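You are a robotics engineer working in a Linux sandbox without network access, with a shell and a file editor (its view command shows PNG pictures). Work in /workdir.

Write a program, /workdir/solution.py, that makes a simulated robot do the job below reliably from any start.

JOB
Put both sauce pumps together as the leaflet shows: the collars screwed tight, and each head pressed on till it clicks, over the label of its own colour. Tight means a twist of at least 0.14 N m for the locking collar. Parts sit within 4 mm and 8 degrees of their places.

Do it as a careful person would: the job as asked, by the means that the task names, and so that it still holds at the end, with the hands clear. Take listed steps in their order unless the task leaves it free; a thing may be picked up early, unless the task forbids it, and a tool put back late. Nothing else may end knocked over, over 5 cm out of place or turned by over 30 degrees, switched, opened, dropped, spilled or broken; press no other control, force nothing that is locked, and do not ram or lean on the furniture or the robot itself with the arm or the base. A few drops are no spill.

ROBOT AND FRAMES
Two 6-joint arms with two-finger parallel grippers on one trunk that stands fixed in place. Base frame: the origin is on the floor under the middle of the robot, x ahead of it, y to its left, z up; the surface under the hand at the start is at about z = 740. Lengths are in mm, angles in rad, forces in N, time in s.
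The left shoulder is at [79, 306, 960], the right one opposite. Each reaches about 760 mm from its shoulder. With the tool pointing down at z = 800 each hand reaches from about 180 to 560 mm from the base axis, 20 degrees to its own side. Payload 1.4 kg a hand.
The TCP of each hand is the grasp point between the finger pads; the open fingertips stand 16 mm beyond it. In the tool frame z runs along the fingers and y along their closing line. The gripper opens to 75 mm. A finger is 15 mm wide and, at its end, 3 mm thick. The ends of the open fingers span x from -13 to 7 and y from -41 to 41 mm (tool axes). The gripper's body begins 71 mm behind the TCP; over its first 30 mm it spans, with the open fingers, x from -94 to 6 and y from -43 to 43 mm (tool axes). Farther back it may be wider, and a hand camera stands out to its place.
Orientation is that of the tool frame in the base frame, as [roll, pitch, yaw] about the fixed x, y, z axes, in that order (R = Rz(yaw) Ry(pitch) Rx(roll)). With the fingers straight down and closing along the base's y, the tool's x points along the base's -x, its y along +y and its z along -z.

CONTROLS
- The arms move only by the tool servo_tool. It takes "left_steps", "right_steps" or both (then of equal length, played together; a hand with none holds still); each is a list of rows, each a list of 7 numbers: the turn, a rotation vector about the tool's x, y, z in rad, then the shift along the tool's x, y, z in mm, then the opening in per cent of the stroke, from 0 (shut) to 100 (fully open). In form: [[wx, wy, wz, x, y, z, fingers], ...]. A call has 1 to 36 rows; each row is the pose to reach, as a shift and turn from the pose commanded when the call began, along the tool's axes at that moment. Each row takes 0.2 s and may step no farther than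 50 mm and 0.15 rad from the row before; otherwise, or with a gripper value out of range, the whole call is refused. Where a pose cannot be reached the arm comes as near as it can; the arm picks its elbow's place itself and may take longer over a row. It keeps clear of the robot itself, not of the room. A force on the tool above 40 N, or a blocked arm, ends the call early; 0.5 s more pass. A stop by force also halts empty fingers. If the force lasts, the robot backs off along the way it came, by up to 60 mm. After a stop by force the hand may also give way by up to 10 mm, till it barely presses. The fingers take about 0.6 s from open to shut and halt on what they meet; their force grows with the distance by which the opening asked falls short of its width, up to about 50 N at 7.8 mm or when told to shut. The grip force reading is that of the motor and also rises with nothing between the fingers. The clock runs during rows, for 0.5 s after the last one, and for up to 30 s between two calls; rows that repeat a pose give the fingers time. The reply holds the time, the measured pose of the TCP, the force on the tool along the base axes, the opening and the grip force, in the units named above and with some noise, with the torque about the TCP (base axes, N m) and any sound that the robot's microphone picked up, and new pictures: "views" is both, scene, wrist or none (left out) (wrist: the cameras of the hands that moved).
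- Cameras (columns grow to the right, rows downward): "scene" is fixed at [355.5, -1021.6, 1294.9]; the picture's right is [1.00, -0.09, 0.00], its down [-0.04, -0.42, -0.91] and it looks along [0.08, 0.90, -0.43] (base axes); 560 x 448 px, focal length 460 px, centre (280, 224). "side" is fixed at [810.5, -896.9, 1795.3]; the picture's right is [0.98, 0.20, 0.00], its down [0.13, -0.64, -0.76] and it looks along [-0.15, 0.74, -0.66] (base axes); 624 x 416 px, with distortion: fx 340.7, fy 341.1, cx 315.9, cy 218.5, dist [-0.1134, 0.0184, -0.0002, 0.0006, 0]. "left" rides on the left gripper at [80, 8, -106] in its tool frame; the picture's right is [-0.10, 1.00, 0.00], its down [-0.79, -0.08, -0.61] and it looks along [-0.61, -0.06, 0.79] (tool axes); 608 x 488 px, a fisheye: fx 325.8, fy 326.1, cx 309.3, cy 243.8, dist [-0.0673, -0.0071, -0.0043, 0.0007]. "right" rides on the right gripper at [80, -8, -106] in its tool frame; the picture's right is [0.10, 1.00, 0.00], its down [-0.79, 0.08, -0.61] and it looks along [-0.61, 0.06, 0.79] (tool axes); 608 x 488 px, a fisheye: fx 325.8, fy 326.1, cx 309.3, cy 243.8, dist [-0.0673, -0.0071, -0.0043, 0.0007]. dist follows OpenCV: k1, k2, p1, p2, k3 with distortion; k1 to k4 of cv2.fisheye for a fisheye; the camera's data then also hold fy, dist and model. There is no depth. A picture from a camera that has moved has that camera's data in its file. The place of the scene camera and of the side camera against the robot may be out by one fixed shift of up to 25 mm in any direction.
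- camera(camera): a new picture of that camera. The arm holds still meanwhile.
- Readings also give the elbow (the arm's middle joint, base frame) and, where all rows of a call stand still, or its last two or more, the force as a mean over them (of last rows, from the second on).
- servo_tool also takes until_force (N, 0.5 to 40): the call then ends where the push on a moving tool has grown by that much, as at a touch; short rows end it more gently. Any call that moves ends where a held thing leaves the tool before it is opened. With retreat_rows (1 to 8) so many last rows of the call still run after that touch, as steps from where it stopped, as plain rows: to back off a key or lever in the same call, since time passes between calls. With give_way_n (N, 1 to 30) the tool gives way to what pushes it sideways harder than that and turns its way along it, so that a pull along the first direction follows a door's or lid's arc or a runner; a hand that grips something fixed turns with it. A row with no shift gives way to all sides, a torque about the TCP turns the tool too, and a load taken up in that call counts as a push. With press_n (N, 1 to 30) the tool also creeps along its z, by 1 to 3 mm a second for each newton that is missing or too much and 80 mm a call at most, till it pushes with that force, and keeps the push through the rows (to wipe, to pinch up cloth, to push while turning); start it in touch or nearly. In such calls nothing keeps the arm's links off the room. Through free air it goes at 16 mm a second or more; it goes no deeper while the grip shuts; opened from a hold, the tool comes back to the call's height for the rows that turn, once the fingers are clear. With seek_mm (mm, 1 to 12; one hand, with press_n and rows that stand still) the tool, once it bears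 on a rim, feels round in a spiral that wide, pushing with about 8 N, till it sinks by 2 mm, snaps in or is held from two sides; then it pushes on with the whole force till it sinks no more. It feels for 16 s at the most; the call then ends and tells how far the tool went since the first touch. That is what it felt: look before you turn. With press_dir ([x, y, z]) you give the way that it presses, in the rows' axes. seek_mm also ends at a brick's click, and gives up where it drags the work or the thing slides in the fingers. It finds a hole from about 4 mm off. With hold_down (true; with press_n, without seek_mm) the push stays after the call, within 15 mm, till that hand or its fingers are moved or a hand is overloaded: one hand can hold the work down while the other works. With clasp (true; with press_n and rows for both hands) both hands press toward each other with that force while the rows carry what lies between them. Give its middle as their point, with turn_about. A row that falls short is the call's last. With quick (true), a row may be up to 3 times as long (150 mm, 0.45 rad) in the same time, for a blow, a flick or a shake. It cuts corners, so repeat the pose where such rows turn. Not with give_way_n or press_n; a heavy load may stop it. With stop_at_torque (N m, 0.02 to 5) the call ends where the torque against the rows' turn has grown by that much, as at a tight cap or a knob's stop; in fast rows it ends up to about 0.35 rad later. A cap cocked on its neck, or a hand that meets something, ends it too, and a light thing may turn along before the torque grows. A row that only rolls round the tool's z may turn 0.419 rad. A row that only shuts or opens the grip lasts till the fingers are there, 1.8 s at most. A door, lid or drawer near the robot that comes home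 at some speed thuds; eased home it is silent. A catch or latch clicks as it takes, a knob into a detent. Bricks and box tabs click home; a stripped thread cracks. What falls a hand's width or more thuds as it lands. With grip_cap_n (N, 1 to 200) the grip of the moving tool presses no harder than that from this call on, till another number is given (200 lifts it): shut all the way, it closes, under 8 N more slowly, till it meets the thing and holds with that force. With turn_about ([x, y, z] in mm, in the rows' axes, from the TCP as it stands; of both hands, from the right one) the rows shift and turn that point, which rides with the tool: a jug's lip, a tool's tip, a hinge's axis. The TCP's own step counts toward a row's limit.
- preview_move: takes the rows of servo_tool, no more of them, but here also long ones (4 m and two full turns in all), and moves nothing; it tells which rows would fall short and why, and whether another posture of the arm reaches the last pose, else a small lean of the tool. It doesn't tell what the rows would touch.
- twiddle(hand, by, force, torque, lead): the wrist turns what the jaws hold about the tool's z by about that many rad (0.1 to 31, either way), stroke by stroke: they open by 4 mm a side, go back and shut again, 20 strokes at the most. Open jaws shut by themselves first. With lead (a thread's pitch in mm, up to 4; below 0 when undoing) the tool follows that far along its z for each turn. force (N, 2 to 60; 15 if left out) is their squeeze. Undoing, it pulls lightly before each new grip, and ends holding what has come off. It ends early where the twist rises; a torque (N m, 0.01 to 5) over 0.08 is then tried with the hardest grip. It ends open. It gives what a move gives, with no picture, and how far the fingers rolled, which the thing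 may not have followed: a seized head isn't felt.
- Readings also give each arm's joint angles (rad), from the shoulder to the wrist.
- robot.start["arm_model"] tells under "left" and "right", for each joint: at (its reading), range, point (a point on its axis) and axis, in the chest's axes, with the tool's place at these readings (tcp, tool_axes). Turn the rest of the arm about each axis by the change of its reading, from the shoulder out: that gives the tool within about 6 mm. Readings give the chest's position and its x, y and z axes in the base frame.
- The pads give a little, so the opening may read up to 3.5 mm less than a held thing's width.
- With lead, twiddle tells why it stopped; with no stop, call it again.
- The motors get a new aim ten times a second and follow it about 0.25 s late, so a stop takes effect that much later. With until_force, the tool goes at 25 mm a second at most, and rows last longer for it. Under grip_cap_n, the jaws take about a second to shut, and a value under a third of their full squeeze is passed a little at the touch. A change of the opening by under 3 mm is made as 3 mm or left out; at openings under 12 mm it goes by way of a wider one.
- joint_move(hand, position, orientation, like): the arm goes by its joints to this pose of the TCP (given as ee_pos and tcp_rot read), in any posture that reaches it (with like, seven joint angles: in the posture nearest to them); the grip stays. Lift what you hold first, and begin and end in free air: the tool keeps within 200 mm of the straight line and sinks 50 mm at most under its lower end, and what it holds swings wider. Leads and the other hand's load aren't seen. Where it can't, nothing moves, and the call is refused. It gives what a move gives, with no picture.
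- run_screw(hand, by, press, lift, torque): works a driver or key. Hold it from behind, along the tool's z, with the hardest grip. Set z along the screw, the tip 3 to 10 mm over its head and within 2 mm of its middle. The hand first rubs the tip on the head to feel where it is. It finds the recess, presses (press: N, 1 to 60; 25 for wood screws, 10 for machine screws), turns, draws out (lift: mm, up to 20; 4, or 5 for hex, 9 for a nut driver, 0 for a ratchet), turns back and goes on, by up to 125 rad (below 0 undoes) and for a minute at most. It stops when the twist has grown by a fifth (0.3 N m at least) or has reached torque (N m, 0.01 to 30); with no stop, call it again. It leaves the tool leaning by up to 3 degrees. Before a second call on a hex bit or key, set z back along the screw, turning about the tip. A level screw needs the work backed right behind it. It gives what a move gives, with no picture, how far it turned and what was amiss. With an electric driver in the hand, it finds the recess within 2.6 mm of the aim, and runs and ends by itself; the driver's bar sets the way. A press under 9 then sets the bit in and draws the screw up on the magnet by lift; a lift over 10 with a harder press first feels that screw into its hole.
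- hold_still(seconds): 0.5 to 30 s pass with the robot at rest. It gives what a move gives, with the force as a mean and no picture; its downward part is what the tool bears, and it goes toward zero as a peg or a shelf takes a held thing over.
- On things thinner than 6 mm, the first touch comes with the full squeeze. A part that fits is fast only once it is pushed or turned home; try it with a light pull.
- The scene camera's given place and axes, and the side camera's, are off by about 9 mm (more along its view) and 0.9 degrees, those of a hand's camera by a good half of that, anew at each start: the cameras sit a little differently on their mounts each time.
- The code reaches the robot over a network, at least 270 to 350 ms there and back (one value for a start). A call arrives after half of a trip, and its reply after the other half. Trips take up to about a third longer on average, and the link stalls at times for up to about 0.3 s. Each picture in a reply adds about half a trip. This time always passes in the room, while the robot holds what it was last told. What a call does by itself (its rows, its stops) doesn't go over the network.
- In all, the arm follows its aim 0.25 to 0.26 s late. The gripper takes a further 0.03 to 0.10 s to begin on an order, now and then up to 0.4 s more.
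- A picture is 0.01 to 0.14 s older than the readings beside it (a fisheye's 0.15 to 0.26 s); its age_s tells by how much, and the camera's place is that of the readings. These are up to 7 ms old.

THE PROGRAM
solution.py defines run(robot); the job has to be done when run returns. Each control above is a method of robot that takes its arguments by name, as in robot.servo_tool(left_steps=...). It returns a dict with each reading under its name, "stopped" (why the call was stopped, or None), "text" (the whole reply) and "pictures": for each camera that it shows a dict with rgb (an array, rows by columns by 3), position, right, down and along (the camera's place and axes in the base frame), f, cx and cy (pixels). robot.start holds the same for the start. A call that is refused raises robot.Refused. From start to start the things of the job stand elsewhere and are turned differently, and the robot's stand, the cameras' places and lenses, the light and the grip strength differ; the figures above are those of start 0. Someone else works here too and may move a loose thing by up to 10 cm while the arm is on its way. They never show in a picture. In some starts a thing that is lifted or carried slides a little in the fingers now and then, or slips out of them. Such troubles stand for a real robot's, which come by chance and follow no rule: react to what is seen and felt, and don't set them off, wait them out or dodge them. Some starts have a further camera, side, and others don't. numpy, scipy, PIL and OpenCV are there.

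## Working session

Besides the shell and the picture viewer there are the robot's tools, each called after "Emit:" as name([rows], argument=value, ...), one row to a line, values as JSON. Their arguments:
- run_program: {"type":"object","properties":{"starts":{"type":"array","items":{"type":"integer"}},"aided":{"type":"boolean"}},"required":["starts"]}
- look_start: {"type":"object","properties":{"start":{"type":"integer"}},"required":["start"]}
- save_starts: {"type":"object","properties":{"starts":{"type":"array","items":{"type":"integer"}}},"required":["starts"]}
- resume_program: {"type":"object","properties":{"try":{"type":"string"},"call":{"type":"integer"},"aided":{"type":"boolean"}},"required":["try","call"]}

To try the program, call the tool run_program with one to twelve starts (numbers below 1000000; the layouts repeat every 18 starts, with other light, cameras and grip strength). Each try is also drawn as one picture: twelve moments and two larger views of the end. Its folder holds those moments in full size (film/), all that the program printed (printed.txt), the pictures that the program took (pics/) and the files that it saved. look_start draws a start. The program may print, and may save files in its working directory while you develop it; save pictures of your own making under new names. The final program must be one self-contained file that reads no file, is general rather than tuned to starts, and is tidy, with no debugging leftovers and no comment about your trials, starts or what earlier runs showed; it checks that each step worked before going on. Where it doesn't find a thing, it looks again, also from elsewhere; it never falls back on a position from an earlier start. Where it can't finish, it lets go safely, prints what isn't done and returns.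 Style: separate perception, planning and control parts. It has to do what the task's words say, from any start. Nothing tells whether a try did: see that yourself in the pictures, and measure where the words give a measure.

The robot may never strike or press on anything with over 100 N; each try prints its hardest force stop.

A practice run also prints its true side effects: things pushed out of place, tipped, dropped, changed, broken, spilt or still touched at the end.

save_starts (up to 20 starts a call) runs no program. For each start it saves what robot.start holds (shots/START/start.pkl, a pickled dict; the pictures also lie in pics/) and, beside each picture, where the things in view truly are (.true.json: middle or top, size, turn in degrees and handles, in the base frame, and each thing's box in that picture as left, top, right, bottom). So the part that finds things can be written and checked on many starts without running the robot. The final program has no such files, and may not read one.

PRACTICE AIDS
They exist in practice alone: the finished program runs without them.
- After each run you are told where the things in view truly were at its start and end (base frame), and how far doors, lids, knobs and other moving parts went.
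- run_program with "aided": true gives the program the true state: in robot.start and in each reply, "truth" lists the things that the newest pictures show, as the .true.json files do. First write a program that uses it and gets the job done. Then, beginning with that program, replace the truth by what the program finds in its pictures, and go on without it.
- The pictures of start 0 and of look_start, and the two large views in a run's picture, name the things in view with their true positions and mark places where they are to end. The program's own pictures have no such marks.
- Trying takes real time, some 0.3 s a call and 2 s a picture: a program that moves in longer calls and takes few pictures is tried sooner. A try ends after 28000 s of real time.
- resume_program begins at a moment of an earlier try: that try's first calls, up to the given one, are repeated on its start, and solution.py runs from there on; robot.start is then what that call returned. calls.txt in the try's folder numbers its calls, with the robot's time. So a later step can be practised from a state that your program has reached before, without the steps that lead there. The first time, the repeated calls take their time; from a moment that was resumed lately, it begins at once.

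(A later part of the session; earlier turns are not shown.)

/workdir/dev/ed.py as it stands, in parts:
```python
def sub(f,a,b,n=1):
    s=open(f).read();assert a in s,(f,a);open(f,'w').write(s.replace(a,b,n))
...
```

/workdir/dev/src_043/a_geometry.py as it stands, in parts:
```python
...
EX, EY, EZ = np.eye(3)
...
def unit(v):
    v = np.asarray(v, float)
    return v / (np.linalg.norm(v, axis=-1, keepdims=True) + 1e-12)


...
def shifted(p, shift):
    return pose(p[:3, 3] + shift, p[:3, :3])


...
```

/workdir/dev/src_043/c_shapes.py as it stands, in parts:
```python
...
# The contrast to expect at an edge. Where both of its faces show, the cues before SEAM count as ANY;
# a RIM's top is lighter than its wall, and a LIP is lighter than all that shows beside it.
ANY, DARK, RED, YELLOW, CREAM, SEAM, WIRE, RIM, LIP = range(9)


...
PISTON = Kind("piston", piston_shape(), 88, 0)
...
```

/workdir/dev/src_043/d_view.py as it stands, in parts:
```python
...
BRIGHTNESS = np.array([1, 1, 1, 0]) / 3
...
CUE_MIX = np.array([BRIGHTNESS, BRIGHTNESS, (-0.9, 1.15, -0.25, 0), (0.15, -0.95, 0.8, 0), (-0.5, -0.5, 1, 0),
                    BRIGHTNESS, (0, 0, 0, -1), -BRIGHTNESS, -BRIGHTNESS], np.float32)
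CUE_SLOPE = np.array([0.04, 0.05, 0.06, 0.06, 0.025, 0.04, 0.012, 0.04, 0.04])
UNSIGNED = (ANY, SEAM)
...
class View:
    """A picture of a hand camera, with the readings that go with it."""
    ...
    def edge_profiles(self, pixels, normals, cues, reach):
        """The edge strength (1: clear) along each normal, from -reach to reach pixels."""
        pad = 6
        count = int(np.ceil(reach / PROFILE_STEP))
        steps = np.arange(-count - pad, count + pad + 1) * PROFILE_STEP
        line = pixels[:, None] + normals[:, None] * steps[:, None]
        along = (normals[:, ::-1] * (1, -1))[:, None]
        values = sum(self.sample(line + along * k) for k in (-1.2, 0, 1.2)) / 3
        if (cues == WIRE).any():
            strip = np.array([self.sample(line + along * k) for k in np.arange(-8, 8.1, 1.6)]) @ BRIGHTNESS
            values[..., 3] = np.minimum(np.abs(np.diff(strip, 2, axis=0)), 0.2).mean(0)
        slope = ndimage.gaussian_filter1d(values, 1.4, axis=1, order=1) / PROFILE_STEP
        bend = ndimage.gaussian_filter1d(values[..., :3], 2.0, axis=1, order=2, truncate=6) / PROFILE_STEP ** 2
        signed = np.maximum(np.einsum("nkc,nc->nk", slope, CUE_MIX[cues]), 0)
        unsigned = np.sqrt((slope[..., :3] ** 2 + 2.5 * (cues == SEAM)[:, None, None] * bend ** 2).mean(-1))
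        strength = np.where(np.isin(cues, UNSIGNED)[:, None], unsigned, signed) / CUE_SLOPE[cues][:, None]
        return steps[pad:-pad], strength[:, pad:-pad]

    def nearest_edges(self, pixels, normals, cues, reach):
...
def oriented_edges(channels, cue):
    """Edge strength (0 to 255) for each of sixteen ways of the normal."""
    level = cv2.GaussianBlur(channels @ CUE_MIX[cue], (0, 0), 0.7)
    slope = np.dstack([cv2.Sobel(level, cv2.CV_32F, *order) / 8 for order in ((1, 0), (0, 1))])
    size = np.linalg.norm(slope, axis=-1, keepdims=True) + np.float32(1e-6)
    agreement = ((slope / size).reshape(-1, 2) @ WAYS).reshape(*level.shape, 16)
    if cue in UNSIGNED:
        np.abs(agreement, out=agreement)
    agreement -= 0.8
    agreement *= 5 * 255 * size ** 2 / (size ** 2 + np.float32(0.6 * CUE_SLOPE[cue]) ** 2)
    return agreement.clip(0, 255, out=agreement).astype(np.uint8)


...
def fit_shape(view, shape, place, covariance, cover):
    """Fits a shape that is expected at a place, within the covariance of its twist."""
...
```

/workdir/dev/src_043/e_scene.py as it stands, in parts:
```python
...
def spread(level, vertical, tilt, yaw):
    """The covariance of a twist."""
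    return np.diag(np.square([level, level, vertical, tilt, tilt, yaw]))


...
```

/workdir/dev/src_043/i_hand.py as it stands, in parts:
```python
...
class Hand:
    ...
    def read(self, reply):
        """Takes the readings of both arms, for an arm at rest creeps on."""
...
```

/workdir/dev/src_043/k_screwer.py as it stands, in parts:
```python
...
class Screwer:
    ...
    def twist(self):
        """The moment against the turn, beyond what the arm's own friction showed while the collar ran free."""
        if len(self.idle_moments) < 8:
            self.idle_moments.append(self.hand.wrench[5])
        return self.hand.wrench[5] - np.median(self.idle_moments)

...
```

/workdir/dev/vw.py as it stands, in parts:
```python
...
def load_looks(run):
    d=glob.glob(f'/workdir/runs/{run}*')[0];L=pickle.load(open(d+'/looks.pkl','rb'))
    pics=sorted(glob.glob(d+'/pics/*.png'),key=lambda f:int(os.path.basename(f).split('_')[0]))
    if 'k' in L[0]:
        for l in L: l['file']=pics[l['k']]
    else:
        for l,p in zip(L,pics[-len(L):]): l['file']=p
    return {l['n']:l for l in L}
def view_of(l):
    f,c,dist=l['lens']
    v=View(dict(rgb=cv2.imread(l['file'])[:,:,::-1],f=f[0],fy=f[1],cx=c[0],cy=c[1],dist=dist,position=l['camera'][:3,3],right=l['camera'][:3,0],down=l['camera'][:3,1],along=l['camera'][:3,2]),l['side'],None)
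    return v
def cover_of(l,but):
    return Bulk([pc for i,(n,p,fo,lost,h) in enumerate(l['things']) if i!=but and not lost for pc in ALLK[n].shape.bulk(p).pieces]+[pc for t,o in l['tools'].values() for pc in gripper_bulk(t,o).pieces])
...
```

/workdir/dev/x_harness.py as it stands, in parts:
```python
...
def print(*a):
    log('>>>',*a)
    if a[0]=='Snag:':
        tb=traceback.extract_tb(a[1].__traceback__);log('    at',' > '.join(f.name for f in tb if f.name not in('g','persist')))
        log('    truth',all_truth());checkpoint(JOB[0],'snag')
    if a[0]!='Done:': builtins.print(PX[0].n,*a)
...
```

View /workdir/v/a.jpg

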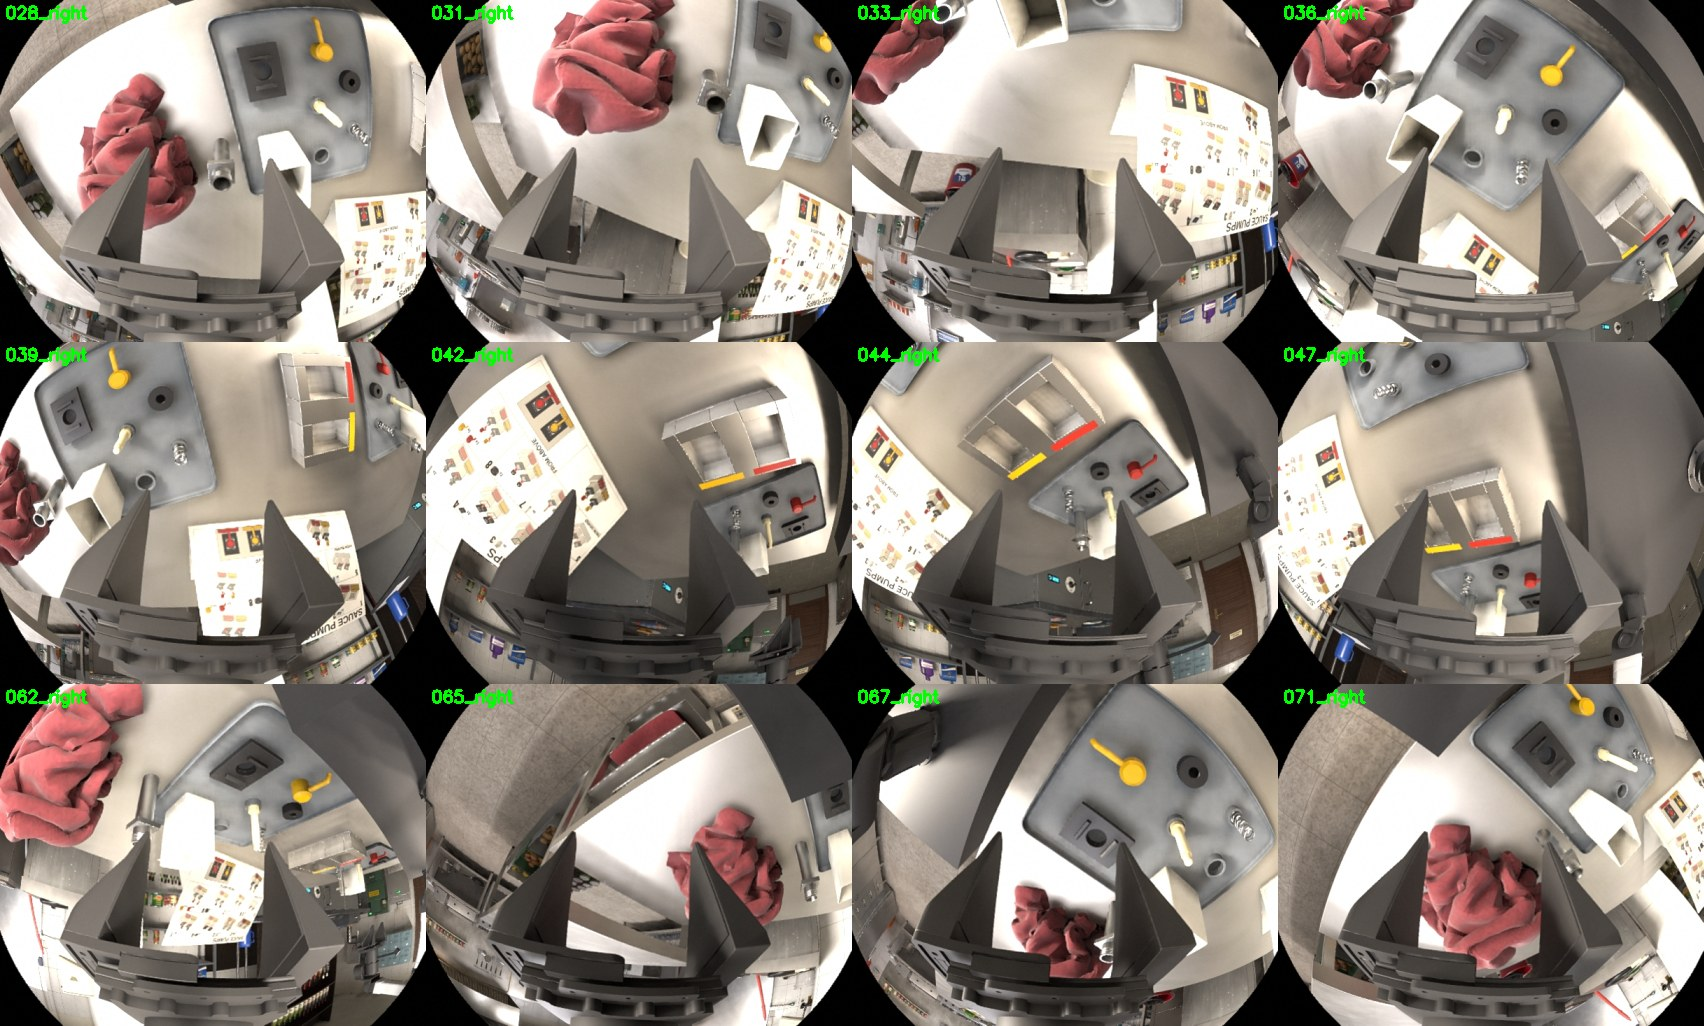

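```bash
cd /workdir; cat dev/lib2.py; ls -d runs/*/ | tail -60 | tr '\n' ' '; nproc; free -g; cat src/e_scene.py
```

```text
import sys,pickle,json,glob,time,os
sys.path.insert(0,'/workdir/dev')
exec(compile(''.join(open(f).read() for f in sorted(glob.glob('/workdir/src/*.py'))),'SRC','exec'))
from plot import plot,grid
np.set_printoptions(precision=2,suppress=True,linewidth=170)
exec(open('/workdir/dev/truth.py').read())
def draw(v,items,sc=1.5,box=None,gamma=0.7,text=''):
    im=(255*(np.clip(np.exp(v.channels[:,:,2::-1]*GRAIN)-25,0,255)/255.)**gamma).astype(np.uint8)
    box=box or (0,0,608,488)
    im=cv2.resize(im[box[1]:box[3],box[0]:box[2]],None,fx=sc,fy=sc,interpolation=cv2.INTER_CUBIC)
    for uv in items:
      for u in uv:
        cv2.circle(im,tuple((((u-box[:2]+.5)*sc-.5)*8).astype(int)),7 if sc>2 else 4,(0,255,0),-1,cv2.LINE_AA,3)
    cv2.putText(im,text,(3,14),0,.5,(0,255,255))
    return im
def outlines(sc,v,things=None):
    return [Outline(v,t.kind.shape,t.pose,sc.cover(v.side,t)).pixels for t in things or sc.things]
runs/025_start0/ runs/026_start0/ runs/027_start0/ runs/028_start0/ runs/029_start0/ runs/030_start0/ runs/031_start0/ runs/032_start0/ runs/033_start0/ runs/034_start0/ runs/035_start0/ runs/036_start0/ runs/036_start1/ runs/036_start2/ runs/036_start3/ runs/037_start10/ runs/037_start11/ runs/037_start12/ runs/037_start13/ runs/037_start14/ runs/037_start15/ runs/037_start4/ runs/037_start5/ runs/037_start6/ runs/037_start7/ runs/037_start8/ runs/037_start9/ runs/038_start100/ runs/038_start101/ runs/038_start103/ runs/038_start104/ runs/038_start12/ runs/038_start16/ runs/038_start17/ runs/038_start8/ runs/038_start9/ runs/039_start103/ runs/040_start101/ runs/041_start104/ runs/042_start100/ runs/043_start18/ runs/043_start19/ runs/043_start20/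 runs/043_start21/ runs/043_start22/ runs/043_start23/ runs/043_start24/ runs/043_start25/ runs/043_start26/ runs/043_start27/ runs/044_start200/ runs/044_start201/ runs/044_start202/ runs/044_start203/ runs/044_start204/ runs/044_start205/ runs/044_start206/ runs/044_start207/ runs/044_start21/ runs/044_start25/ 2
               total        used        free      shared  buff/cache   available
Mem:               3           0           3           0           0           3
Swap:              0           0           0


# ======================================================================
# Perception: one Kalman filter over the arms' errors and the things' poses
# ======================================================================

SIDES = ("left", "right")
# The read joints, how hard each is driven (-1 to 1), and the fingers' opening.
Stance = namedtuple("Stance", "joints drive opening")
# An arm's errors: its joints' offsets, play and sag, the twists of its base and camera, and a rest that drifts.
OFFSET, PLAY, SAG, BASE, MOUNT, REST = (slice(k, k + 6) for k in range(0, 36, 6))
USUAL_ERRORS = np.r_[np.zeros(6), -0.0036, -0.0014, -0.0008, -0.0019, -0.0023, -0.0014, 0, 0, 0, 0.008, 0.018, 0,
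                     np.zeros(18)]
ERROR_SPREAD = np.r_[0.012, 0.014, 0.017, 0.05, 0.035, 0.045, np.full(6, 0.0008), 0, 0.001, 0.001, 0.008, 0.01, 0,
                     8, 8, 9, 0.02, 0.022, 0, 4.5, 4, 5, 0.006, 0.006, 0.006, 1.1, 1.1, 1.1, 0.004, 0.004, 0.004]
SHAPE_ERROR = np.diag(np.square([0.12, 0.12, 0.12, 0.002, 0.002, 0.002]))
SCALE_ERROR = 0.009
GOOD_FIT = 0.33


def spread(level, vertical, tilt, yaw):
    """The covariance of a twist."""
    return np.diag(np.square([level, level, vertical, tilt, tilt, yaw]))


NUDGE = spread(2.5, 0.1, 0.002, 0.04)
ASTRAY = spread(4, 4, 0.014, 0.014)


class Arm:
    """Where an arm's hand and camera truly are, from its readings and the errors learnt so far."""

    def __init__(self, side, start, slot):
        self.side, self.slot = side, slot
        self.kinematics = Kinematics(start["arm_model"][side], np.array(start["chest position"]))
        self.errors = USUAL_ERRORS.copy()
        self.lens = View(start["pictures"][side], side, None)
        self.mount = inverse(read_tool(start, side)) @ self.lens.camera
        self.stance = Stance(self.kinematics.solve(read_tool(start, side)), np.zeros(6), start[side + "_grip_width"])
        self.abode = self.stance.joints
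        self.barred = []
        self.refresh()

    def refresh(self):
        joints, drive, _ = self.stance
        self.load = self.kinematics.gravity(joints)
        self.bias = self.errors[OFFSET] + self.errors[SAG] * self.load
        self.footing = nudged(pose(self.kinematics.base), self.errors[BASE]) @ pose(-self.kinematics.base)
        tool, points, axes = self.kinematics.forward(joints + self.bias + self.errors[PLAY] * drive)
        self.points, self.axes = apply(self.footing, points), axes @ self.footing[:3, :3].T
        self.tool = nudged(self.footing @ tool, self.errors[REST])
        self.eye = nudged(self.mount, self.errors[MOUNT])

    def joint_rates(self):
        """The twist about the base frame's origin for a turn of each joint."""
        return np.vstack([np.cross(self.points, self.axes).T, self.axes.T])

    def rates(self, of_camera):
        """The twist of the tool or the camera about the base frame's origin for each of the errors."""
        joints = self.joint_rates()
        mount = about(-apply(self.tool, self.eye[:3, 3])) @ block_diag(*[self.tool[:3, :3]] * 2)
        return np.hstack([joints, joints * self.stance.drive, joints * self.load, about(-self.points[0]),
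                          mount * of_camera, about(-self.tool[:3, 3])])

    def joints_for(self, tools):
        return self.kinematics.solve(inverse(self.footing) @ tools) - self.bias

    def tool_at(self, joints):
        return self.footing @ self.kinematics.tool(joints + self.bias)

    def hand_bulk(self, tool, opening):
        return gripper_bulk(tool, opening) + Bulk([(CAMERA_STALK, tool), (CAMERA_BODY, tool @ self.eye)])

    def links_at(self, joints):
        _, points, axes = self.kinematics.forward(joints + self.bias)
        return link_bulk(apply(self.footing, points), axes)

    def bulk(self):
        return self.hand_bulk(self.tool, self.stance.opening) + self.links_at(self.stance.joints)


def read_tool(reply, side):
    roll, pitch, yaw = reply[side + "_tcp_rot"]
    return pose(reply[side + "_ee_pos"], rotation(EZ * yaw) @ rotation(EY * pitch) @ rotation(EX * roll))


class Thing:
    """A thing on the table; while an arm holds it, its place is counted in that tool's frame."""

    def __init__(self, kind, place, slot):
        self.kind, self.place, self.slot = kind, place, slot
        self.holder = None
        self.lost = self.fitted = False

    @property
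    def pose(self):
        return self.holder.tool @ self.place if self.holder else self.place

    @property
    def middle(self):
        return apply(self.pose, EZ * self.kind.height / 2)

    def bulk(self):
        return self.kind.shape.bulk(self.pose)

    def give(self, *amounts):
        """The covariance of the held thing's twist, if it gives by such amounts (tool axes) between the pads."""
        root = about(self.place[:3, 3] - PAD) * amounts
        return root @ root.T

    def slack(self):
        """How the thing may have moved unnoticed."""
        return self.give(2.5, 0.2, 2.5, 0.005, 0.06, 0.02) if self.holder else NUDGE


class Scene:
    """All that is known of the arms and the things, with the covariance of it."""

    def __init__(self, start):
        size = len(ERROR_SPREAD)
        self.arms = {side: Arm(side, start, slice(k * size, (k + 1) * size)) for k, side in enumerate(SIDES)}
        self.covariance = np.diag(np.tile(ERROR_SPREAD, 2) ** 2)
        self.things = []
        self.clutter = Bulk()

    def stances(self):
        return {side: arm.stance for side, arm in self.arms.items()}

    def take_stances(self, stances):
        """Takes new readings. An arm's rest of error wanders a little with each move, and fades as it goes elsewhere."""
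        for side, stance in stances.items():
            arm = self.arms[side]
            rest = np.arange(len(self.covariance))[arm.slot][REST]
            away = np.linalg.norm(stance.joints - arm.abode)
            if away > 0.2:
                kept, arm.abode = np.exp(-away / 0.7), stance.joints
                arm.errors[REST] *= kept
                self.covariance[rest] *= kept
                self.covariance[:, rest] *= kept
                wander = 1 - kept ** 2
            else:
                wander = np.linalg.norm(stance.joints - arm.stance.joints) + 0.004 * np.abs(stance.drive - arm.stance.drive).sum()
            self.covariance[rest, rest] += wander * ERROR_SPREAD[REST] ** 2
            arm.stance = stance
            arm.refresh()

    def unsettle(self, arm, share):
        """Allows that an arm's rest of error has changed by a share of its usual size."""
        self.covariance[arm.slot, arm.slot][REST, REST] += np.diag((share * ERROR_SPREAD[REST]) ** 2)

    def add(self, kind, place, covariance):
        thing = Thing(kind, place, slice(len(self.covariance), len(self.covariance) + 6))
        self.covariance = block_diag(self.covariance, covariance)
        self.things.append(thing)
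        return thing

    def put(self, thing, place, covariance):
        """Forgets what was known of a thing's pose, for this."""
        thing.place, thing.holder, thing.lost = place, None, False
        self.covariance[thing.slot] = self.covariance[:, thing.slot] = 0
        self.covariance[thing.slot, thing.slot] = covariance

    def lose(self, thing):
        """The thing is not where it was; its pose is only kept as a hint."""
        self.put(thing, thing.pose, NUDGE)
        thing.lost = True

    def loosen(self, thing, covariance):
        self.covariance[thing.slot, thing.slot] += covariance

    def jostle(self, things, pivot, covariance):
        """Allows that some things have moved together, by a twist about a pivot."""
        rates = np.zeros((len(self.covariance), 6))
        for thing in things:
            rates[thing.slot] = about(thing.pose[:3, 3] - pivot)
        self.covariance += rates @ covariance @ rates.T

    def hand_over(self, thing, holder):
        """From now on the thing rides with an arm's tool or, with None, stays where it is."""
        place, rates = thing.pose, self._rates(thing)
        if holder:
            rates[:, holder.slot] -= holder.rates(False)
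        rates = about(place[:3, 3]) @ rates
        if holder:
            rates, place = block_diag(*[holder.tool[:3, :3].T] * 2) @ rates, inverse(holder.tool) @ place
        change = np.eye(len(self.covariance))
        change[thing.slot] = rates
        self.covariance = change @ self.covariance @ change.T
        thing.place, thing.holder = place, holder

    def _rates(self, thing):
        """A thing's twist about the base frame's origin for each number of the filter's state."""
        rates = np.zeros((6, len(self.covariance)))
        rates[:, thing.slot] = about(-thing.pose[:3, 3])
        if thing.holder:
            rates[:, thing.slot] = rates[:, thing.slot] @ block_diag(*[thing.holder.tool[:3, :3]] * 2)
            rates[:, thing.holder.slot] = thing.holder.rates(False)
        return rates

    def _absorb(self, rates, information, evidence):
        across = self.covariance @ rates.T
        gain = across @ np.linalg.inv(np.eye(len(rates)) + information @ rates @ across)
        self.covariance = self.covariance - gain @ information @ across.T
        self.covariance = (self.covariance + self.covariance.T) / 2
        change = gain @ evidence
        for arm in self.arms.values():
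            arm.errors += change[arm.slot]
            arm.refresh()
        for thing in self.things:
            thing.place = nudged(thing.place, change[thing.slot])

    def insist(self, thing, weights, amount, noise):
        """Takes it as known, within noise, that the weighted sum of the thing's own twist is that amount."""
        rates = np.zeros((1, len(self.covariance)))
        rates[0, thing.slot] = weights
        self._absorb(rates, np.array([[noise ** -2]]), np.array([amount * noise ** -2]))

    def relate(self, thing, other, place, covariance):
        """Takes it as known, within the covariance of a twist, that the thing has this pose against the other."""
        rates = about(thing.pose[:3, 3]) @ (self._rates(thing) - self._rates(other))
        information = np.linalg.inv(covariance)
        self._absorb(rates, information, information @ difference(place, thing.pose))

    def _absorb_fit(self, rates, fit, sight=np.zeros(3)):
        """Learns from a fit, allowing that the shape is not exact and that its size tells its distance only so well."""
        depth = np.r_[SCALE_ERROR * sight, 0, 0, 0]
        damping = np.linalg.inv(np.eye(6) + fit.information @ (SHAPE_ERROR + np.outer(depth, depth)))
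        self._absorb(rates, damping @ fit.information, damping @ fit.evidence)

    def bulk(self, but=()):
        """All that is known to be on the table or in a hand."""
        return self.clutter + Bulk(piece for thing in self.things if thing not in but and not thing.lost
                                   for piece in thing.bulk().pieces)

    def cover(self, side, but=()):
        """What may hide things from an arm's camera."""
        return sum((gripper_bulk(arm.tool, arm.stance.opening) if arm.side == side else arm.bulk()
                    for arm in self.arms.values()), self.bulk(but))

    def aim(self, view):
        """Sets the view's camera where the filter has it."""
        self.take_stances(view.stances)
        arm = self.arms[view.side]
        view.camera = arm.tool @ arm.eye
        view.cover = gripper_bulk(arm.tool, arm.stance.opening)
        return arm

    def _rates_in(self, view, thing):
        """A thing's twist against a view's camera for each number of the filter's state."""
        arm = self.aim(view)
        rates = self._rates(thing)
        rates[:, arm.slot] -= arm.rates(True)
        return about(thing.pose[:3, 3]) @ rates

    def fit(self, view, thing, looser=np.zeros((6, 6))):
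        """Fits a thing in a view without learning from it."""
        rates = self._rates_in(view, thing)
        covariance = rates @ self.covariance @ rates.T + rates[:, thing.slot] @ looser @ rates[:, thing.slot].T
        return fit_shape(view, thing.kind.shape, thing.pose, covariance + SHAPE_ERROR, self.cover(view.side, [thing]))

    def take_bearings(self, view, things):
        """Allows that the view's camera is farther off than expected, if all these things together fit better so."""
        arm = self.aim(view)
        origin = pose(arm.tool[:3, 3])
        group = Group([(thing.kind.shape, inverse(origin) @ thing.pose) for thing in things])
        rates = about(origin[:3, 3] - things[0].pose[:3, 3]) @ self._rates_in(view, things[0])
        expected = rates @ self.covariance @ rates.T + SHAPE_ERROR
        near, far = (fit_shape(view, group, origin, covariance, self.cover(view.side, things))
                     for covariance in (expected, expected + ASTRAY))
        fit = far if (far.quality - near.quality) * far.extent > 4 else near
        if fit.quality > GOOD_FIT:
            damping = np.linalg.inv(np.eye(6) + fit.information @ spread(0.8, 0.8, 0.003, 0.003))
            information = damping @ fit.information
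            if fit.twist @ information @ np.linalg.solve(np.eye(6) + expected @ information, fit.twist) > 14:
                self.covariance[arm.slot, arm.slot][REST, REST] += ASTRAY
            self._absorb(rates, information, damping @ fit.evidence)
        return fit

    def seen_at(self, view, thing, place):
        """Learns that a thing shows roughly at this place in a view."""
        rates, information = self._rates_in(view, thing), np.linalg.inv(spread(3, 3, 0.015, 0.01))
        self._absorb(rates, information, information @ difference(place, thing.pose))

    def doubt_again(self):
        """Keeps the estimates but forgets how sure it was of the arms, to go over the same views once more."""
        size = 2 * len(ERROR_SPREAD)
        self.covariance = block_diag(np.diag(np.tile(ERROR_SPREAD, 2) ** 2) / 4, self.covariance[size:, size:])

    def study_fingers(self, view):
        """Learns from the fingers in a view how its camera sits on the hand."""
        arm = self.aim(view)
        rates = np.zeros((6, len(self.covariance)))
        rates[:, arm.slot] = about(arm.tool[:3, 3]) @ (arm.rates(False) - arm.rates(True))
        fit = fit_shape(view, fingers_shape(arm.stance.opening), arm.tool, rates @ self.covariance @ rates.T, Bulk())
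        if fit.quality > 0.45:
            self._absorb_fit(rates, fit)
        return fit

    def study(self, view, things, shifty=()):
        """Learns from how these things show in a view, one after the other; gives their fits.

        The shifty ones are also looked for some way off, and taken to have moved if they fit better there.
        """
        fits = {}
        for thing in things:
            if not thing.lost:
                fits[thing] = self.fit(view, thing)
                for slack, enough in ((thing.slack(), 0.75), (9 * thing.slack(), 0.5)):
                    if thing in shifty and fits[thing].quality < enough:
                        elsewhere = self.fit(view, thing, slack)
                        if (elsewhere.quality - max(fits[thing].quality, GOOD_FIT) - 0.04) * elsewhere.extent > 8:
                            self.loosen(thing, slack)
                            fits[thing] = elsewhere
                if fits[thing].quality > GOOD_FIT:
                    self._absorb_fit(self._rates_in(view, thing), fits[thing], thing.pose[:3, 3] - view.camera[:3, 3])
        self.aim(view)
        return fits
```

```bash
cd /workdir; export OMP_NUM_THREADS=1 OPENBLAS_NUM_THREADS=1
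cat > dev/t47.py <<'E'
import sys
sys.argv=sys.argv[:]
src=open('/workdir/dev/vw.py').read().split("if __name__")[0]
exec(src)
K=[0.0]
_ep=View.edge_profiles
def ep(self,pixels,normals,cues,reach):
    st,s=_ep(self,pixels,normals,cues,reach)
    if K[0] and (cues==CREAM).any():
        _,s2=_ep(self,pixels,normals,np.full(len(cues),LIP),reach)
        s=np.where((cues==CREAM)[:,None],np.maximum(s,K[0]*s2),s)
    return st,s
View.edge_profiles=ep
_oe=oriented_edges
def oriented_edges(ch,cue):
    r=_oe(ch,cue)
    return np.maximum(r,_oe(ch*np.float32(K[0]),LIP)) if cue==CREAM and K[0] else r
KS=(0,0.25,0.45)
for run in sys.argv[1:]:
    try: L=load_looks(run)
    except Exception as e: print(run,'x',e);continue
    rows={'left':[],'right':[]}
    for n,l in L.items():
        if 'dummy' in l: continue
        for i,(name,p,fo,lost,h) in enumerate(l['things']):
            if name=='piston' and fo and not lost:
                v=view_of(l);cov=cover_of(l,i);r=[]
                for k in KS:
                    K[0]=k
                    f=fit_shape(v,PISTON.shape,p,spread(.7,.7,.01,.01),cov)
                    away=unit(np.cross(p[:3,3]-v.camera[:3,3],EZ))*28
                    g=max(fit_shape(v,PISTON.shape,shifted(p,s*away),spread(4,.3,.01,.01),cov).quality for s in (1,-1))
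                    r+=[f.quality,g,np.linalg.norm(f.twist[:2])]
                if f.extent>20: rows[l['side']].append(r)
    for s,r in rows.items():
        if r:
            r=np.array(r).reshape(len(r),-1,3)
            print(run,s[0],len(r),' | '.join('k%.2f q min %.2f med %.2f false max %.2f med %.2f sh %.2f'%(k,r[:,j,0].min(),np.median(r[:,j,0]),r[:,j,1].max(),np.median(r[:,j,1]),np.median(r[:,j,2])) for j,k in enumerate(KS)),flush=True)
E
(python dev/t47.py 044_start200 044_start201 044_start202 044_start203 044_start204 044_start205 044_start207 044_start21 044_start25 > /tmp/a1 2>&1 &
python dev/t47.py 038_start100 038_start101 038_start103 038_start104 038_start12 038_start16 038_start17 038_start8 038_start9 > /tmp/a2 2>&1; wait); cat /tmp/a1 /tmp/a2
```

```text
044_start200 l 38 k0.00 q min 0.43 med 0.67 false max 0.21 med 0.11 sh 0.26 | k0.25 q min 0.56 med 0.69 false max 0.30 med 0.15 sh 0.22 | k0.45 q min 0.61 med 0.77 false max 0.33 med 0.16 sh 0.25
044_start200 r 19 k0.00 q min 0.52 med 0.60 false max 0.22 med 0.12 sh 0.19 | k0.25 q min 0.64 med 0.73 false max 0.30 med 0.12 sh 0.31 | k0.45 q min 0.77 med 0.82 false max 0.29 med 0.15 sh 0.26
044_start201 l 32 k0.00 q min 0.55 med 0.72 false max 0.63 med 0.10 sh 0.24 | k0.25 q min 0.63 med 0.75 false max 0.89 med 0.16 sh 0.23 | k0.45 q min 0.70 med 0.81 false max 0.89 med 0.19 sh 0.32
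044_start201 r 22 k0.00 q min 0.43 med 0.68 false max 0.29 med 0.11 sh 0.13 | k0.25 q min 0.52 med 0.74 false max 0.20 med 0.15 sh 0.29 | k0.45 q min 0.77 med 0.84 false max 0.93 med 0.20 sh 0.22
044_start202 l 29 k0.00 q min 0.59 med 0.73 false max 0.77 med 0.14 sh 0.16 | k0.25 q min 0.67 med 0.79 false max 0.78 med 0.19 sh 0.17 | k0.45 q min 0.78 med 0.83 false max 0.82 med 0.23 sh 0.23
044_start202 r 25 k0.00 q min 0.40 med 0.61 false max 0.69 med 0.12 sh 0.15 | k0.25 q min 0.52 med 0.71 false max 0.29 med 0.14 sh 0.18 | k0.45 q min 0.72 med 0.79 false max 0.33 med 0.16 sh 0.34
044_start203 l 38 k0.00 q min 0.51 med 0.74 false max 0.76 med 0.10 sh 0.21 | k0.25 q min 0.46 med 0.79 false max 0.81 med 0.20 sh 0.28 | k0.45 q min 0.71 med 0.82 false max 0.86 med 0.24 sh 0.37
044_start203 r 18 k0.00 q min 0.57 med 0.77 false max 0.85 med 0.16 sh 0.09 | k0.25 q min 0.73 med 0.84 false max 0.33 med 0.19 sh 0.25 | k0.45 q min 0.82 med 0.90 false max 0.42 med 0.24 sh 0.30
044_start204 l 24 k0.00 q min 0.57 med 0.80 false max 0.79 med 0.13 sh 0.18 | k0.25 q min 0.59 med 0.82 false max 0.79 med 0.22 sh 0.18 | k0.45 q min 0.65 med 0.83 false max 0.81 med 0.26 sh 0.20
044_start204 r 22 k0.00 q min 0.41 med 0.66 false max 0.76 med 0.14 sh 0.24 | k0.25 q min 0.66 med 0.76 false max 0.77 med 0.19 sh 0.25 | k0.45 q min 0.72 med 0.81 false max 0.79 med 0.22 sh 0.28
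044_start205 l 32 k0.00 q min 0.48 med 0.68 false max 0.87 med 0.12 sh 0.24 | k0.25 q min 0.57 med 0.74 false max 0.87 med 0.16 sh 0.23 | k0.45 q min 0.61 med 0.79 false max 0.88 med 0.19 sh 0.25
044_start205 r 17 k0.00 q min 0.49 med 0.71 false max 0.64 med 0.12 sh 0.16 | k0.25 q min 0.70 med 0.82 false max 0.34 med 0.20 sh 0.22 | k0.45 q min 0.80 med 0.87 false max 0.90 med 0.23 sh 0.24
044_start21 l 27 k0.00 q min 0.02 med 0.12 false max 0.20 med 0.07 sh 0.39 | k0.25 q min 0.02 med 0.15 false max 0.29 med 0.11 sh 0.31 | k0.45 q min 0.02 med 0.18 false max 0.30 med 0.17 sh 0.36
044_start21 r 16 k0.00 q min 0.01 med 0.04 false max 0.18 med 0.09 sh 0.17 | k0.25 q min 0.01 med 0.05 false max 0.21 med 0.13 sh 0.27 | k0.45 q min 0.01 med 0.07 false max 0.23 med 0.14 sh 0.25
044_start25 l 27 k0.00 q min 0.46 med 0.71 false max 0.88 med 0.10 sh 0.19 | k0.25 q min 0.56 med 0.77 false max 0.87 med 0.14 sh 0.17 | k0.45 q min 0.67 med 0.80 false max 0.88 med 0.18 sh 0.25
044_start25 r 17 k0.00 q min 0.60 med 0.68 false max 0.16 med 0.10 sh 0.13 | k0.25 q min 0.64 med 0.74 false max 0.26 med 0.15 sh 0.30 | k0.45 q min 0.78 med 0.83 false max 0.33 med 0.18 sh 0.33
038_start12 l 26 k0.00 q min 0.54 med 0.66 false max 0.77 med 0.12 sh 0.20 | k0.25 q min 0.54 med 0.67 false max 0.77 med 0.15 sh 0.19 | k0.45 q min 0.56 med 0.69 false max 0.75 med 0.17 sh 0.18
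038_start12 r 21 k0.00 q min 0.43 med 0.64 false max 0.74 med 0.11 sh 0.25 | k0.25 q min 0.54 med 0.68 false max 0.25 med 0.13 sh 0.34 | k0.45 q min 0.61 med 0.75 false max 0.32 med 0.17 sh 0.40
038_start16 l 28 k0.00 q min 0.65 med 0.77 false max 0.76 med 0.11 sh 0.23 | k0.25 q min 0.68 med 0.79 false max 0.43 med 0.16 sh 0.21 | k0.45 q min 0.70 med 0.83 false max 0.83 med 0.20 sh 0.24
038_start16 r 24 k0.00 q min 0.27 med 0.75 false max 0.73 med 0.12 sh 0.19 | k0.25 q min 0.46 med 0.78 false max 0.24 med 0.16 sh 0.32 | k0.45 q min 0.63 med 0.84 false max 0.29 med 0.20 sh 0.32
038_start17 l 25 k0.00 q min 0.54 med 0.78 false max 0.74 med 0.10 sh 0.19 | k0.25 q min 0.51 med 0.79 false max 0.32 med 0.15 sh 0.17 | k0.45 q min 0.73 med 0.83 false max 0.78 med 0.21 sh 0.18
038_start17 r 21 k0.00 q min 0.49 med 0.66 false max 0.19 med 0.13 sh 0.16 | k0.25 q min 0.62 med 0.72 false max 0.18 med 0.14 sh 0.20 | k0.45 q min 0.73 med 0.78 false max 0.80 med 0.17 sh 0.32
038_start8 l 25 k0.00 q min 0.52 med 0.74 false max 0.88 med 0.10 sh 0.22 | k0.25 q min 0.54 med 0.75 false max 0.34 med 0.15 sh 0.17 | k0.45 q min 0.63 med 0.78 false max 0.36 med 0.18 sh 0.17
038_start8 r 23 k0.00 q min 0.43 med 0.59 false max 0.22 med 0.08 sh 0.16 | k0.25 q min 0.52 med 0.66 false max 0.30 med 0.11 sh 0.27 | k0.45 q min 0.56 med 0.79 false max 0.82 med 0.17 sh 0.33
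038_start9 l 24 k0.00 q min 0.44 med 0.61 false max 0.23 med 0.12 sh 0.16 | k0.25 q min 0.35 med 0.65 false max 0.30 med 0.15 sh 0.15 | k0.45 q min 0.50 med 0.72 false max 0.36 med 0.17 sh 0.19
038_start9 r 24 k0.00 q min 0.43 med 0.60 false max 0.29 med 0.14 sh 0.15 | k0.25 q min 0.63 med 0.75 false max 0.31 med 0.17 sh 0.21 | k0.45 q min 0.75 med 0.83 false max 0.44 med 0.19 sh 0.26
```

```bash
cd /workdir; export OMP_NUM_THREADS=1 OPENBLAS_NUM_THREADS=1
cat > /tmp/e.py <<'E'
exec(open('/workdir/dev/ed.py').read())
sub('src/c_shapes.py','''# a RIM's top is lighter than its wall, and a LIP is lighter than all that shows beside it.
ANY, DARK, RED, YELLOW, CREAM, SEAM, WIRE, RIM, LIP = range(9)''','''# a RIM's top is lighter than its wall, and a LIP is lighter than all that shows beside it.
# Strong light bleaches what is CREAM, so GLARE counts for it too.
ANY, DARK, RED, YELLOW, CREAM, SEAM, WIRE, RIM, LIP, GLARE = range(10)''')
sub('src/d_view.py','''BRIGHTNESS, (0, 0, 0, -1), -BRIGHTNESS, -BRIGHTNESS], np.float32)
CUE_SLOPE = np.array([0.04, 0.05, 0.06, 0.06, 0.025, 0.04, 0.012, 0.04, 0.04])''','''BRIGHTNESS, (0, 0, 0, -1), -BRIGHTNESS, -BRIGHTNESS, -BRIGHTNESS], np.float32)
CUE_SLOPE = np.array([0.04, 0.05, 0.06, 0.06, 0.025, 0.04, 0.012, 0.04, 0.04, 0.11])''')
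sub('src/d_view.py','''/ CUE_SLOPE[cues][:, None]
        return steps''','''/ CUE_SLOPE[cues][:, None]
        strength = np.maximum(strength, (cues == CREAM)[:, None] * (slope @ CUE_MIX[GLARE]) / CUE_SLOPE[GLARE])
        return steps''')
sub('src/d_view.py','''    return agreement.clip(0, 255, out=agreement).astype(np.uint8)
''','''    edges = agreement.clip(0, 255, out=agreement).astype(np.uint8)
    return np.maximum(edges, oriented_edges(channels, GLARE)) if cue == CREAM else edges
''')
E
cat dev/ed.py; python /tmp/e.py; dev/lg.sh 044_start207 395 470 220
```

```text
def sub(f,a,b,n=1):
    s=open(f).read();assert a in s,(f,a);open(f,'w').write(s.replace(a,b,n))
def between(f,a,b,new):
    s=open(f).read();i=s.index(a);k=s.index(b,i) if b else len(s);open(f,'w').write(s[:i]+new+s[k:])
 398 look r *lid:0.72/31 *barrel:0.85/35
 399 look l *lid:0.79/98 *barrel:0.67/76
 399 m [0.2 -0.9 -80.5] rot [0. -0.4 1.4] q 0.72 st 0.3 | bar [384 231 834] y-100 t0 lid [385 232 855] y-101 t0
 400 >>> Done: fitting the red pump's barrel
 400 CHECKPOINT fitting the yellow pump's spring rss 254 t 1132.4 wall 1585 cpu 128
 400 TAKE spring right at [525. -93. 743.] tilt 0 pitch 30 cost 2.1 h 44
 403 look r *spring:0.89/27
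 405 look r *spring:0.79/39
 410 look r *spring:0.87/42
 411 gripped 17.2 15.1 place [22.6 0. 55.2] F [-1.2 -0.1 3.4] M [0.01 0.03 0.01]
 411 FAULT slip spring yellow
 412 slips from [528. -91. 764.]
 413 >>> Snag: on purpose: slipped spring
 413 at do > fetch > pick_up > f_take
 413 truth sta [375 181 765] y78 t0 jar [385 232 798] y-101 t0 lid [385 232 855] y-101 t0 bar [384 231 834] y-100 t0 spr [549 448 774] y-93 t0 pis [497 523 788] y-93 t0 jar [363 130 798] y-101 t0 lid [363 130 855] y79 t0
 413 CHECKPOINT snag rss 254 t 1168.1 wall 1621 cpu 130
 417 look r 
 420 look r 
 422 look r 
 424 look r 
 426 look r 
 426 finds stand spring 5 views [702 -39 770]/t0:0.51 [719 13 770]/t0:0.44 [747 20 770]/t0:0.43
 429 look r 
 432 look l 
 433 >>> Snag: no grip takes the spring to its place
 433 at do > fetch > plan_leg
 433 truth sta [375 181 765] y78 t0 jar [385 232 798] y-101 t0 lid [385 232 855] y-101 t0 bar [384 231 834] y-100 t0 spr [549 448 774] y-93 t0 pis [497 523 788] y-93 t0 jar [363 130 798] y-101 t0 lid [363 130 855] y79 t0
 433 CHECKPOINT snag rss 254 t 1255.0 wall 1689 cpu 136
 433 >>> Snag: no grip takes the spring to its place
 433 at do > fetch > plan_leg
 433 truth sta [375 181 765] y78 t0 jar [385 232 798] y-101 t0 lid [385 232 855] y-101 t0 bar [384 231 834] y-100 t0 spr [549 448 774] y-93 t0 pis [497 523 788] y-93 t0 jar [363 130 798] y-101 t0 lid [363 130 855] y79 t0
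 433 CHECKPOINT snag rss 254 t 1255.0 wall 1690 cpu 136
 433 >>> Snag: no grip takes the spring to its place
 433 at do > fetch > plan_leg
 433 truth sta [375 181 765] y78 t0 jar [385 232 798] y-101 t0 lid [385 232 855] y-101 t0 bar [384 231 834] y-100 t0 spr [549 448 774] y-93 t0 pis [497 523 788] y-93 t0 jar [363 130 798] y-101 t0 lid [363 130 855] y79 t0
 433 CHECKPOINT snag rss 254 t 1255.0 wall 1690 cpu 136
 433 >>> Snag: no grip takes the spring to its place
 433 at do > fetch > plan_leg
 433 truth sta [375 181 765] y78 t0 jar [385 232 798] y-101 t0 lid [385 232 855] y-101 t0 bar [384 231 834] y-100 t0 spr [549 448 774] y-93 t0 pis [497 523 788] y-93 t0 jar [363 130 798] y-101 t0 lid [363 130 855] y79 t0
 433 CHECKPOINT snag rss 254 t 1255.0 wall 1691 cpu 137
 433 >>> Snag: no grip takes the spring to its place
 433 at do > fetch > plan_leg
 433 truth sta [375 181 765] y78 t0 jar [385 232 798] y-101 t0 lid [385 232 855] y-101 t0 bar [384 231 834] y-100 t0 spr [549 448 774] y-93 t0 pis [497 523 788] y-93 t0 jar [363 130 798] y-101 t0 lid [363 130 855] y79 t0
 433 CHECKPOINT snag rss 254 t 1255.0 wall 1692 cpu 137
 433 >>> Snag: no grip takes the spring to its place
 433 at do > fetch > plan_leg
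 433 truth sta [375 181 765] y78 t0 jar [385 232 798] y-101 t0 lid [385 232 855] y-101 t0 bar [384 231 834] y-100 t0 spr [549 448 774] y-93 t0 pis [497 523 788] y-93 t0 jar [363 130 798] y-101 t0 lid [363 130 855] y79 t0
 433 CHECKPOINT snag rss 254 t 1255.0 wall 1692 cpu 138
 433 >>> Snag: no grip takes the spring to its place
 433 at do > fetch > plan_leg
 433 truth sta [375 181 765] y78 t0 jar [385 232 798] y-101 t0 lid [385 232 855] y-101 t0 bar [384 231 834] y-100 t0 spr [549 448 774] y-93 t0 pis [497 523 788] y-93 t0 jar [363 130 798] y-101 t0 lid [363 130 855] y79 t0
 433 CHECKPOINT snag rss 254 t 1255.0 wall 1693 cpu 138
 433 >>> Giving up: 8 attempts were in vain
 433 >>> Not done: fitting the yellow pump's spring; fitting the red pump's spring; fitting the yellow pump's piston; fitting the red pump's piston; fitting the yellow pump's collar; screwing the yellow pump's collar tig
 433 CHECKPOINT end rss 254 t 1255.0 wall 1693 cpu 138
```

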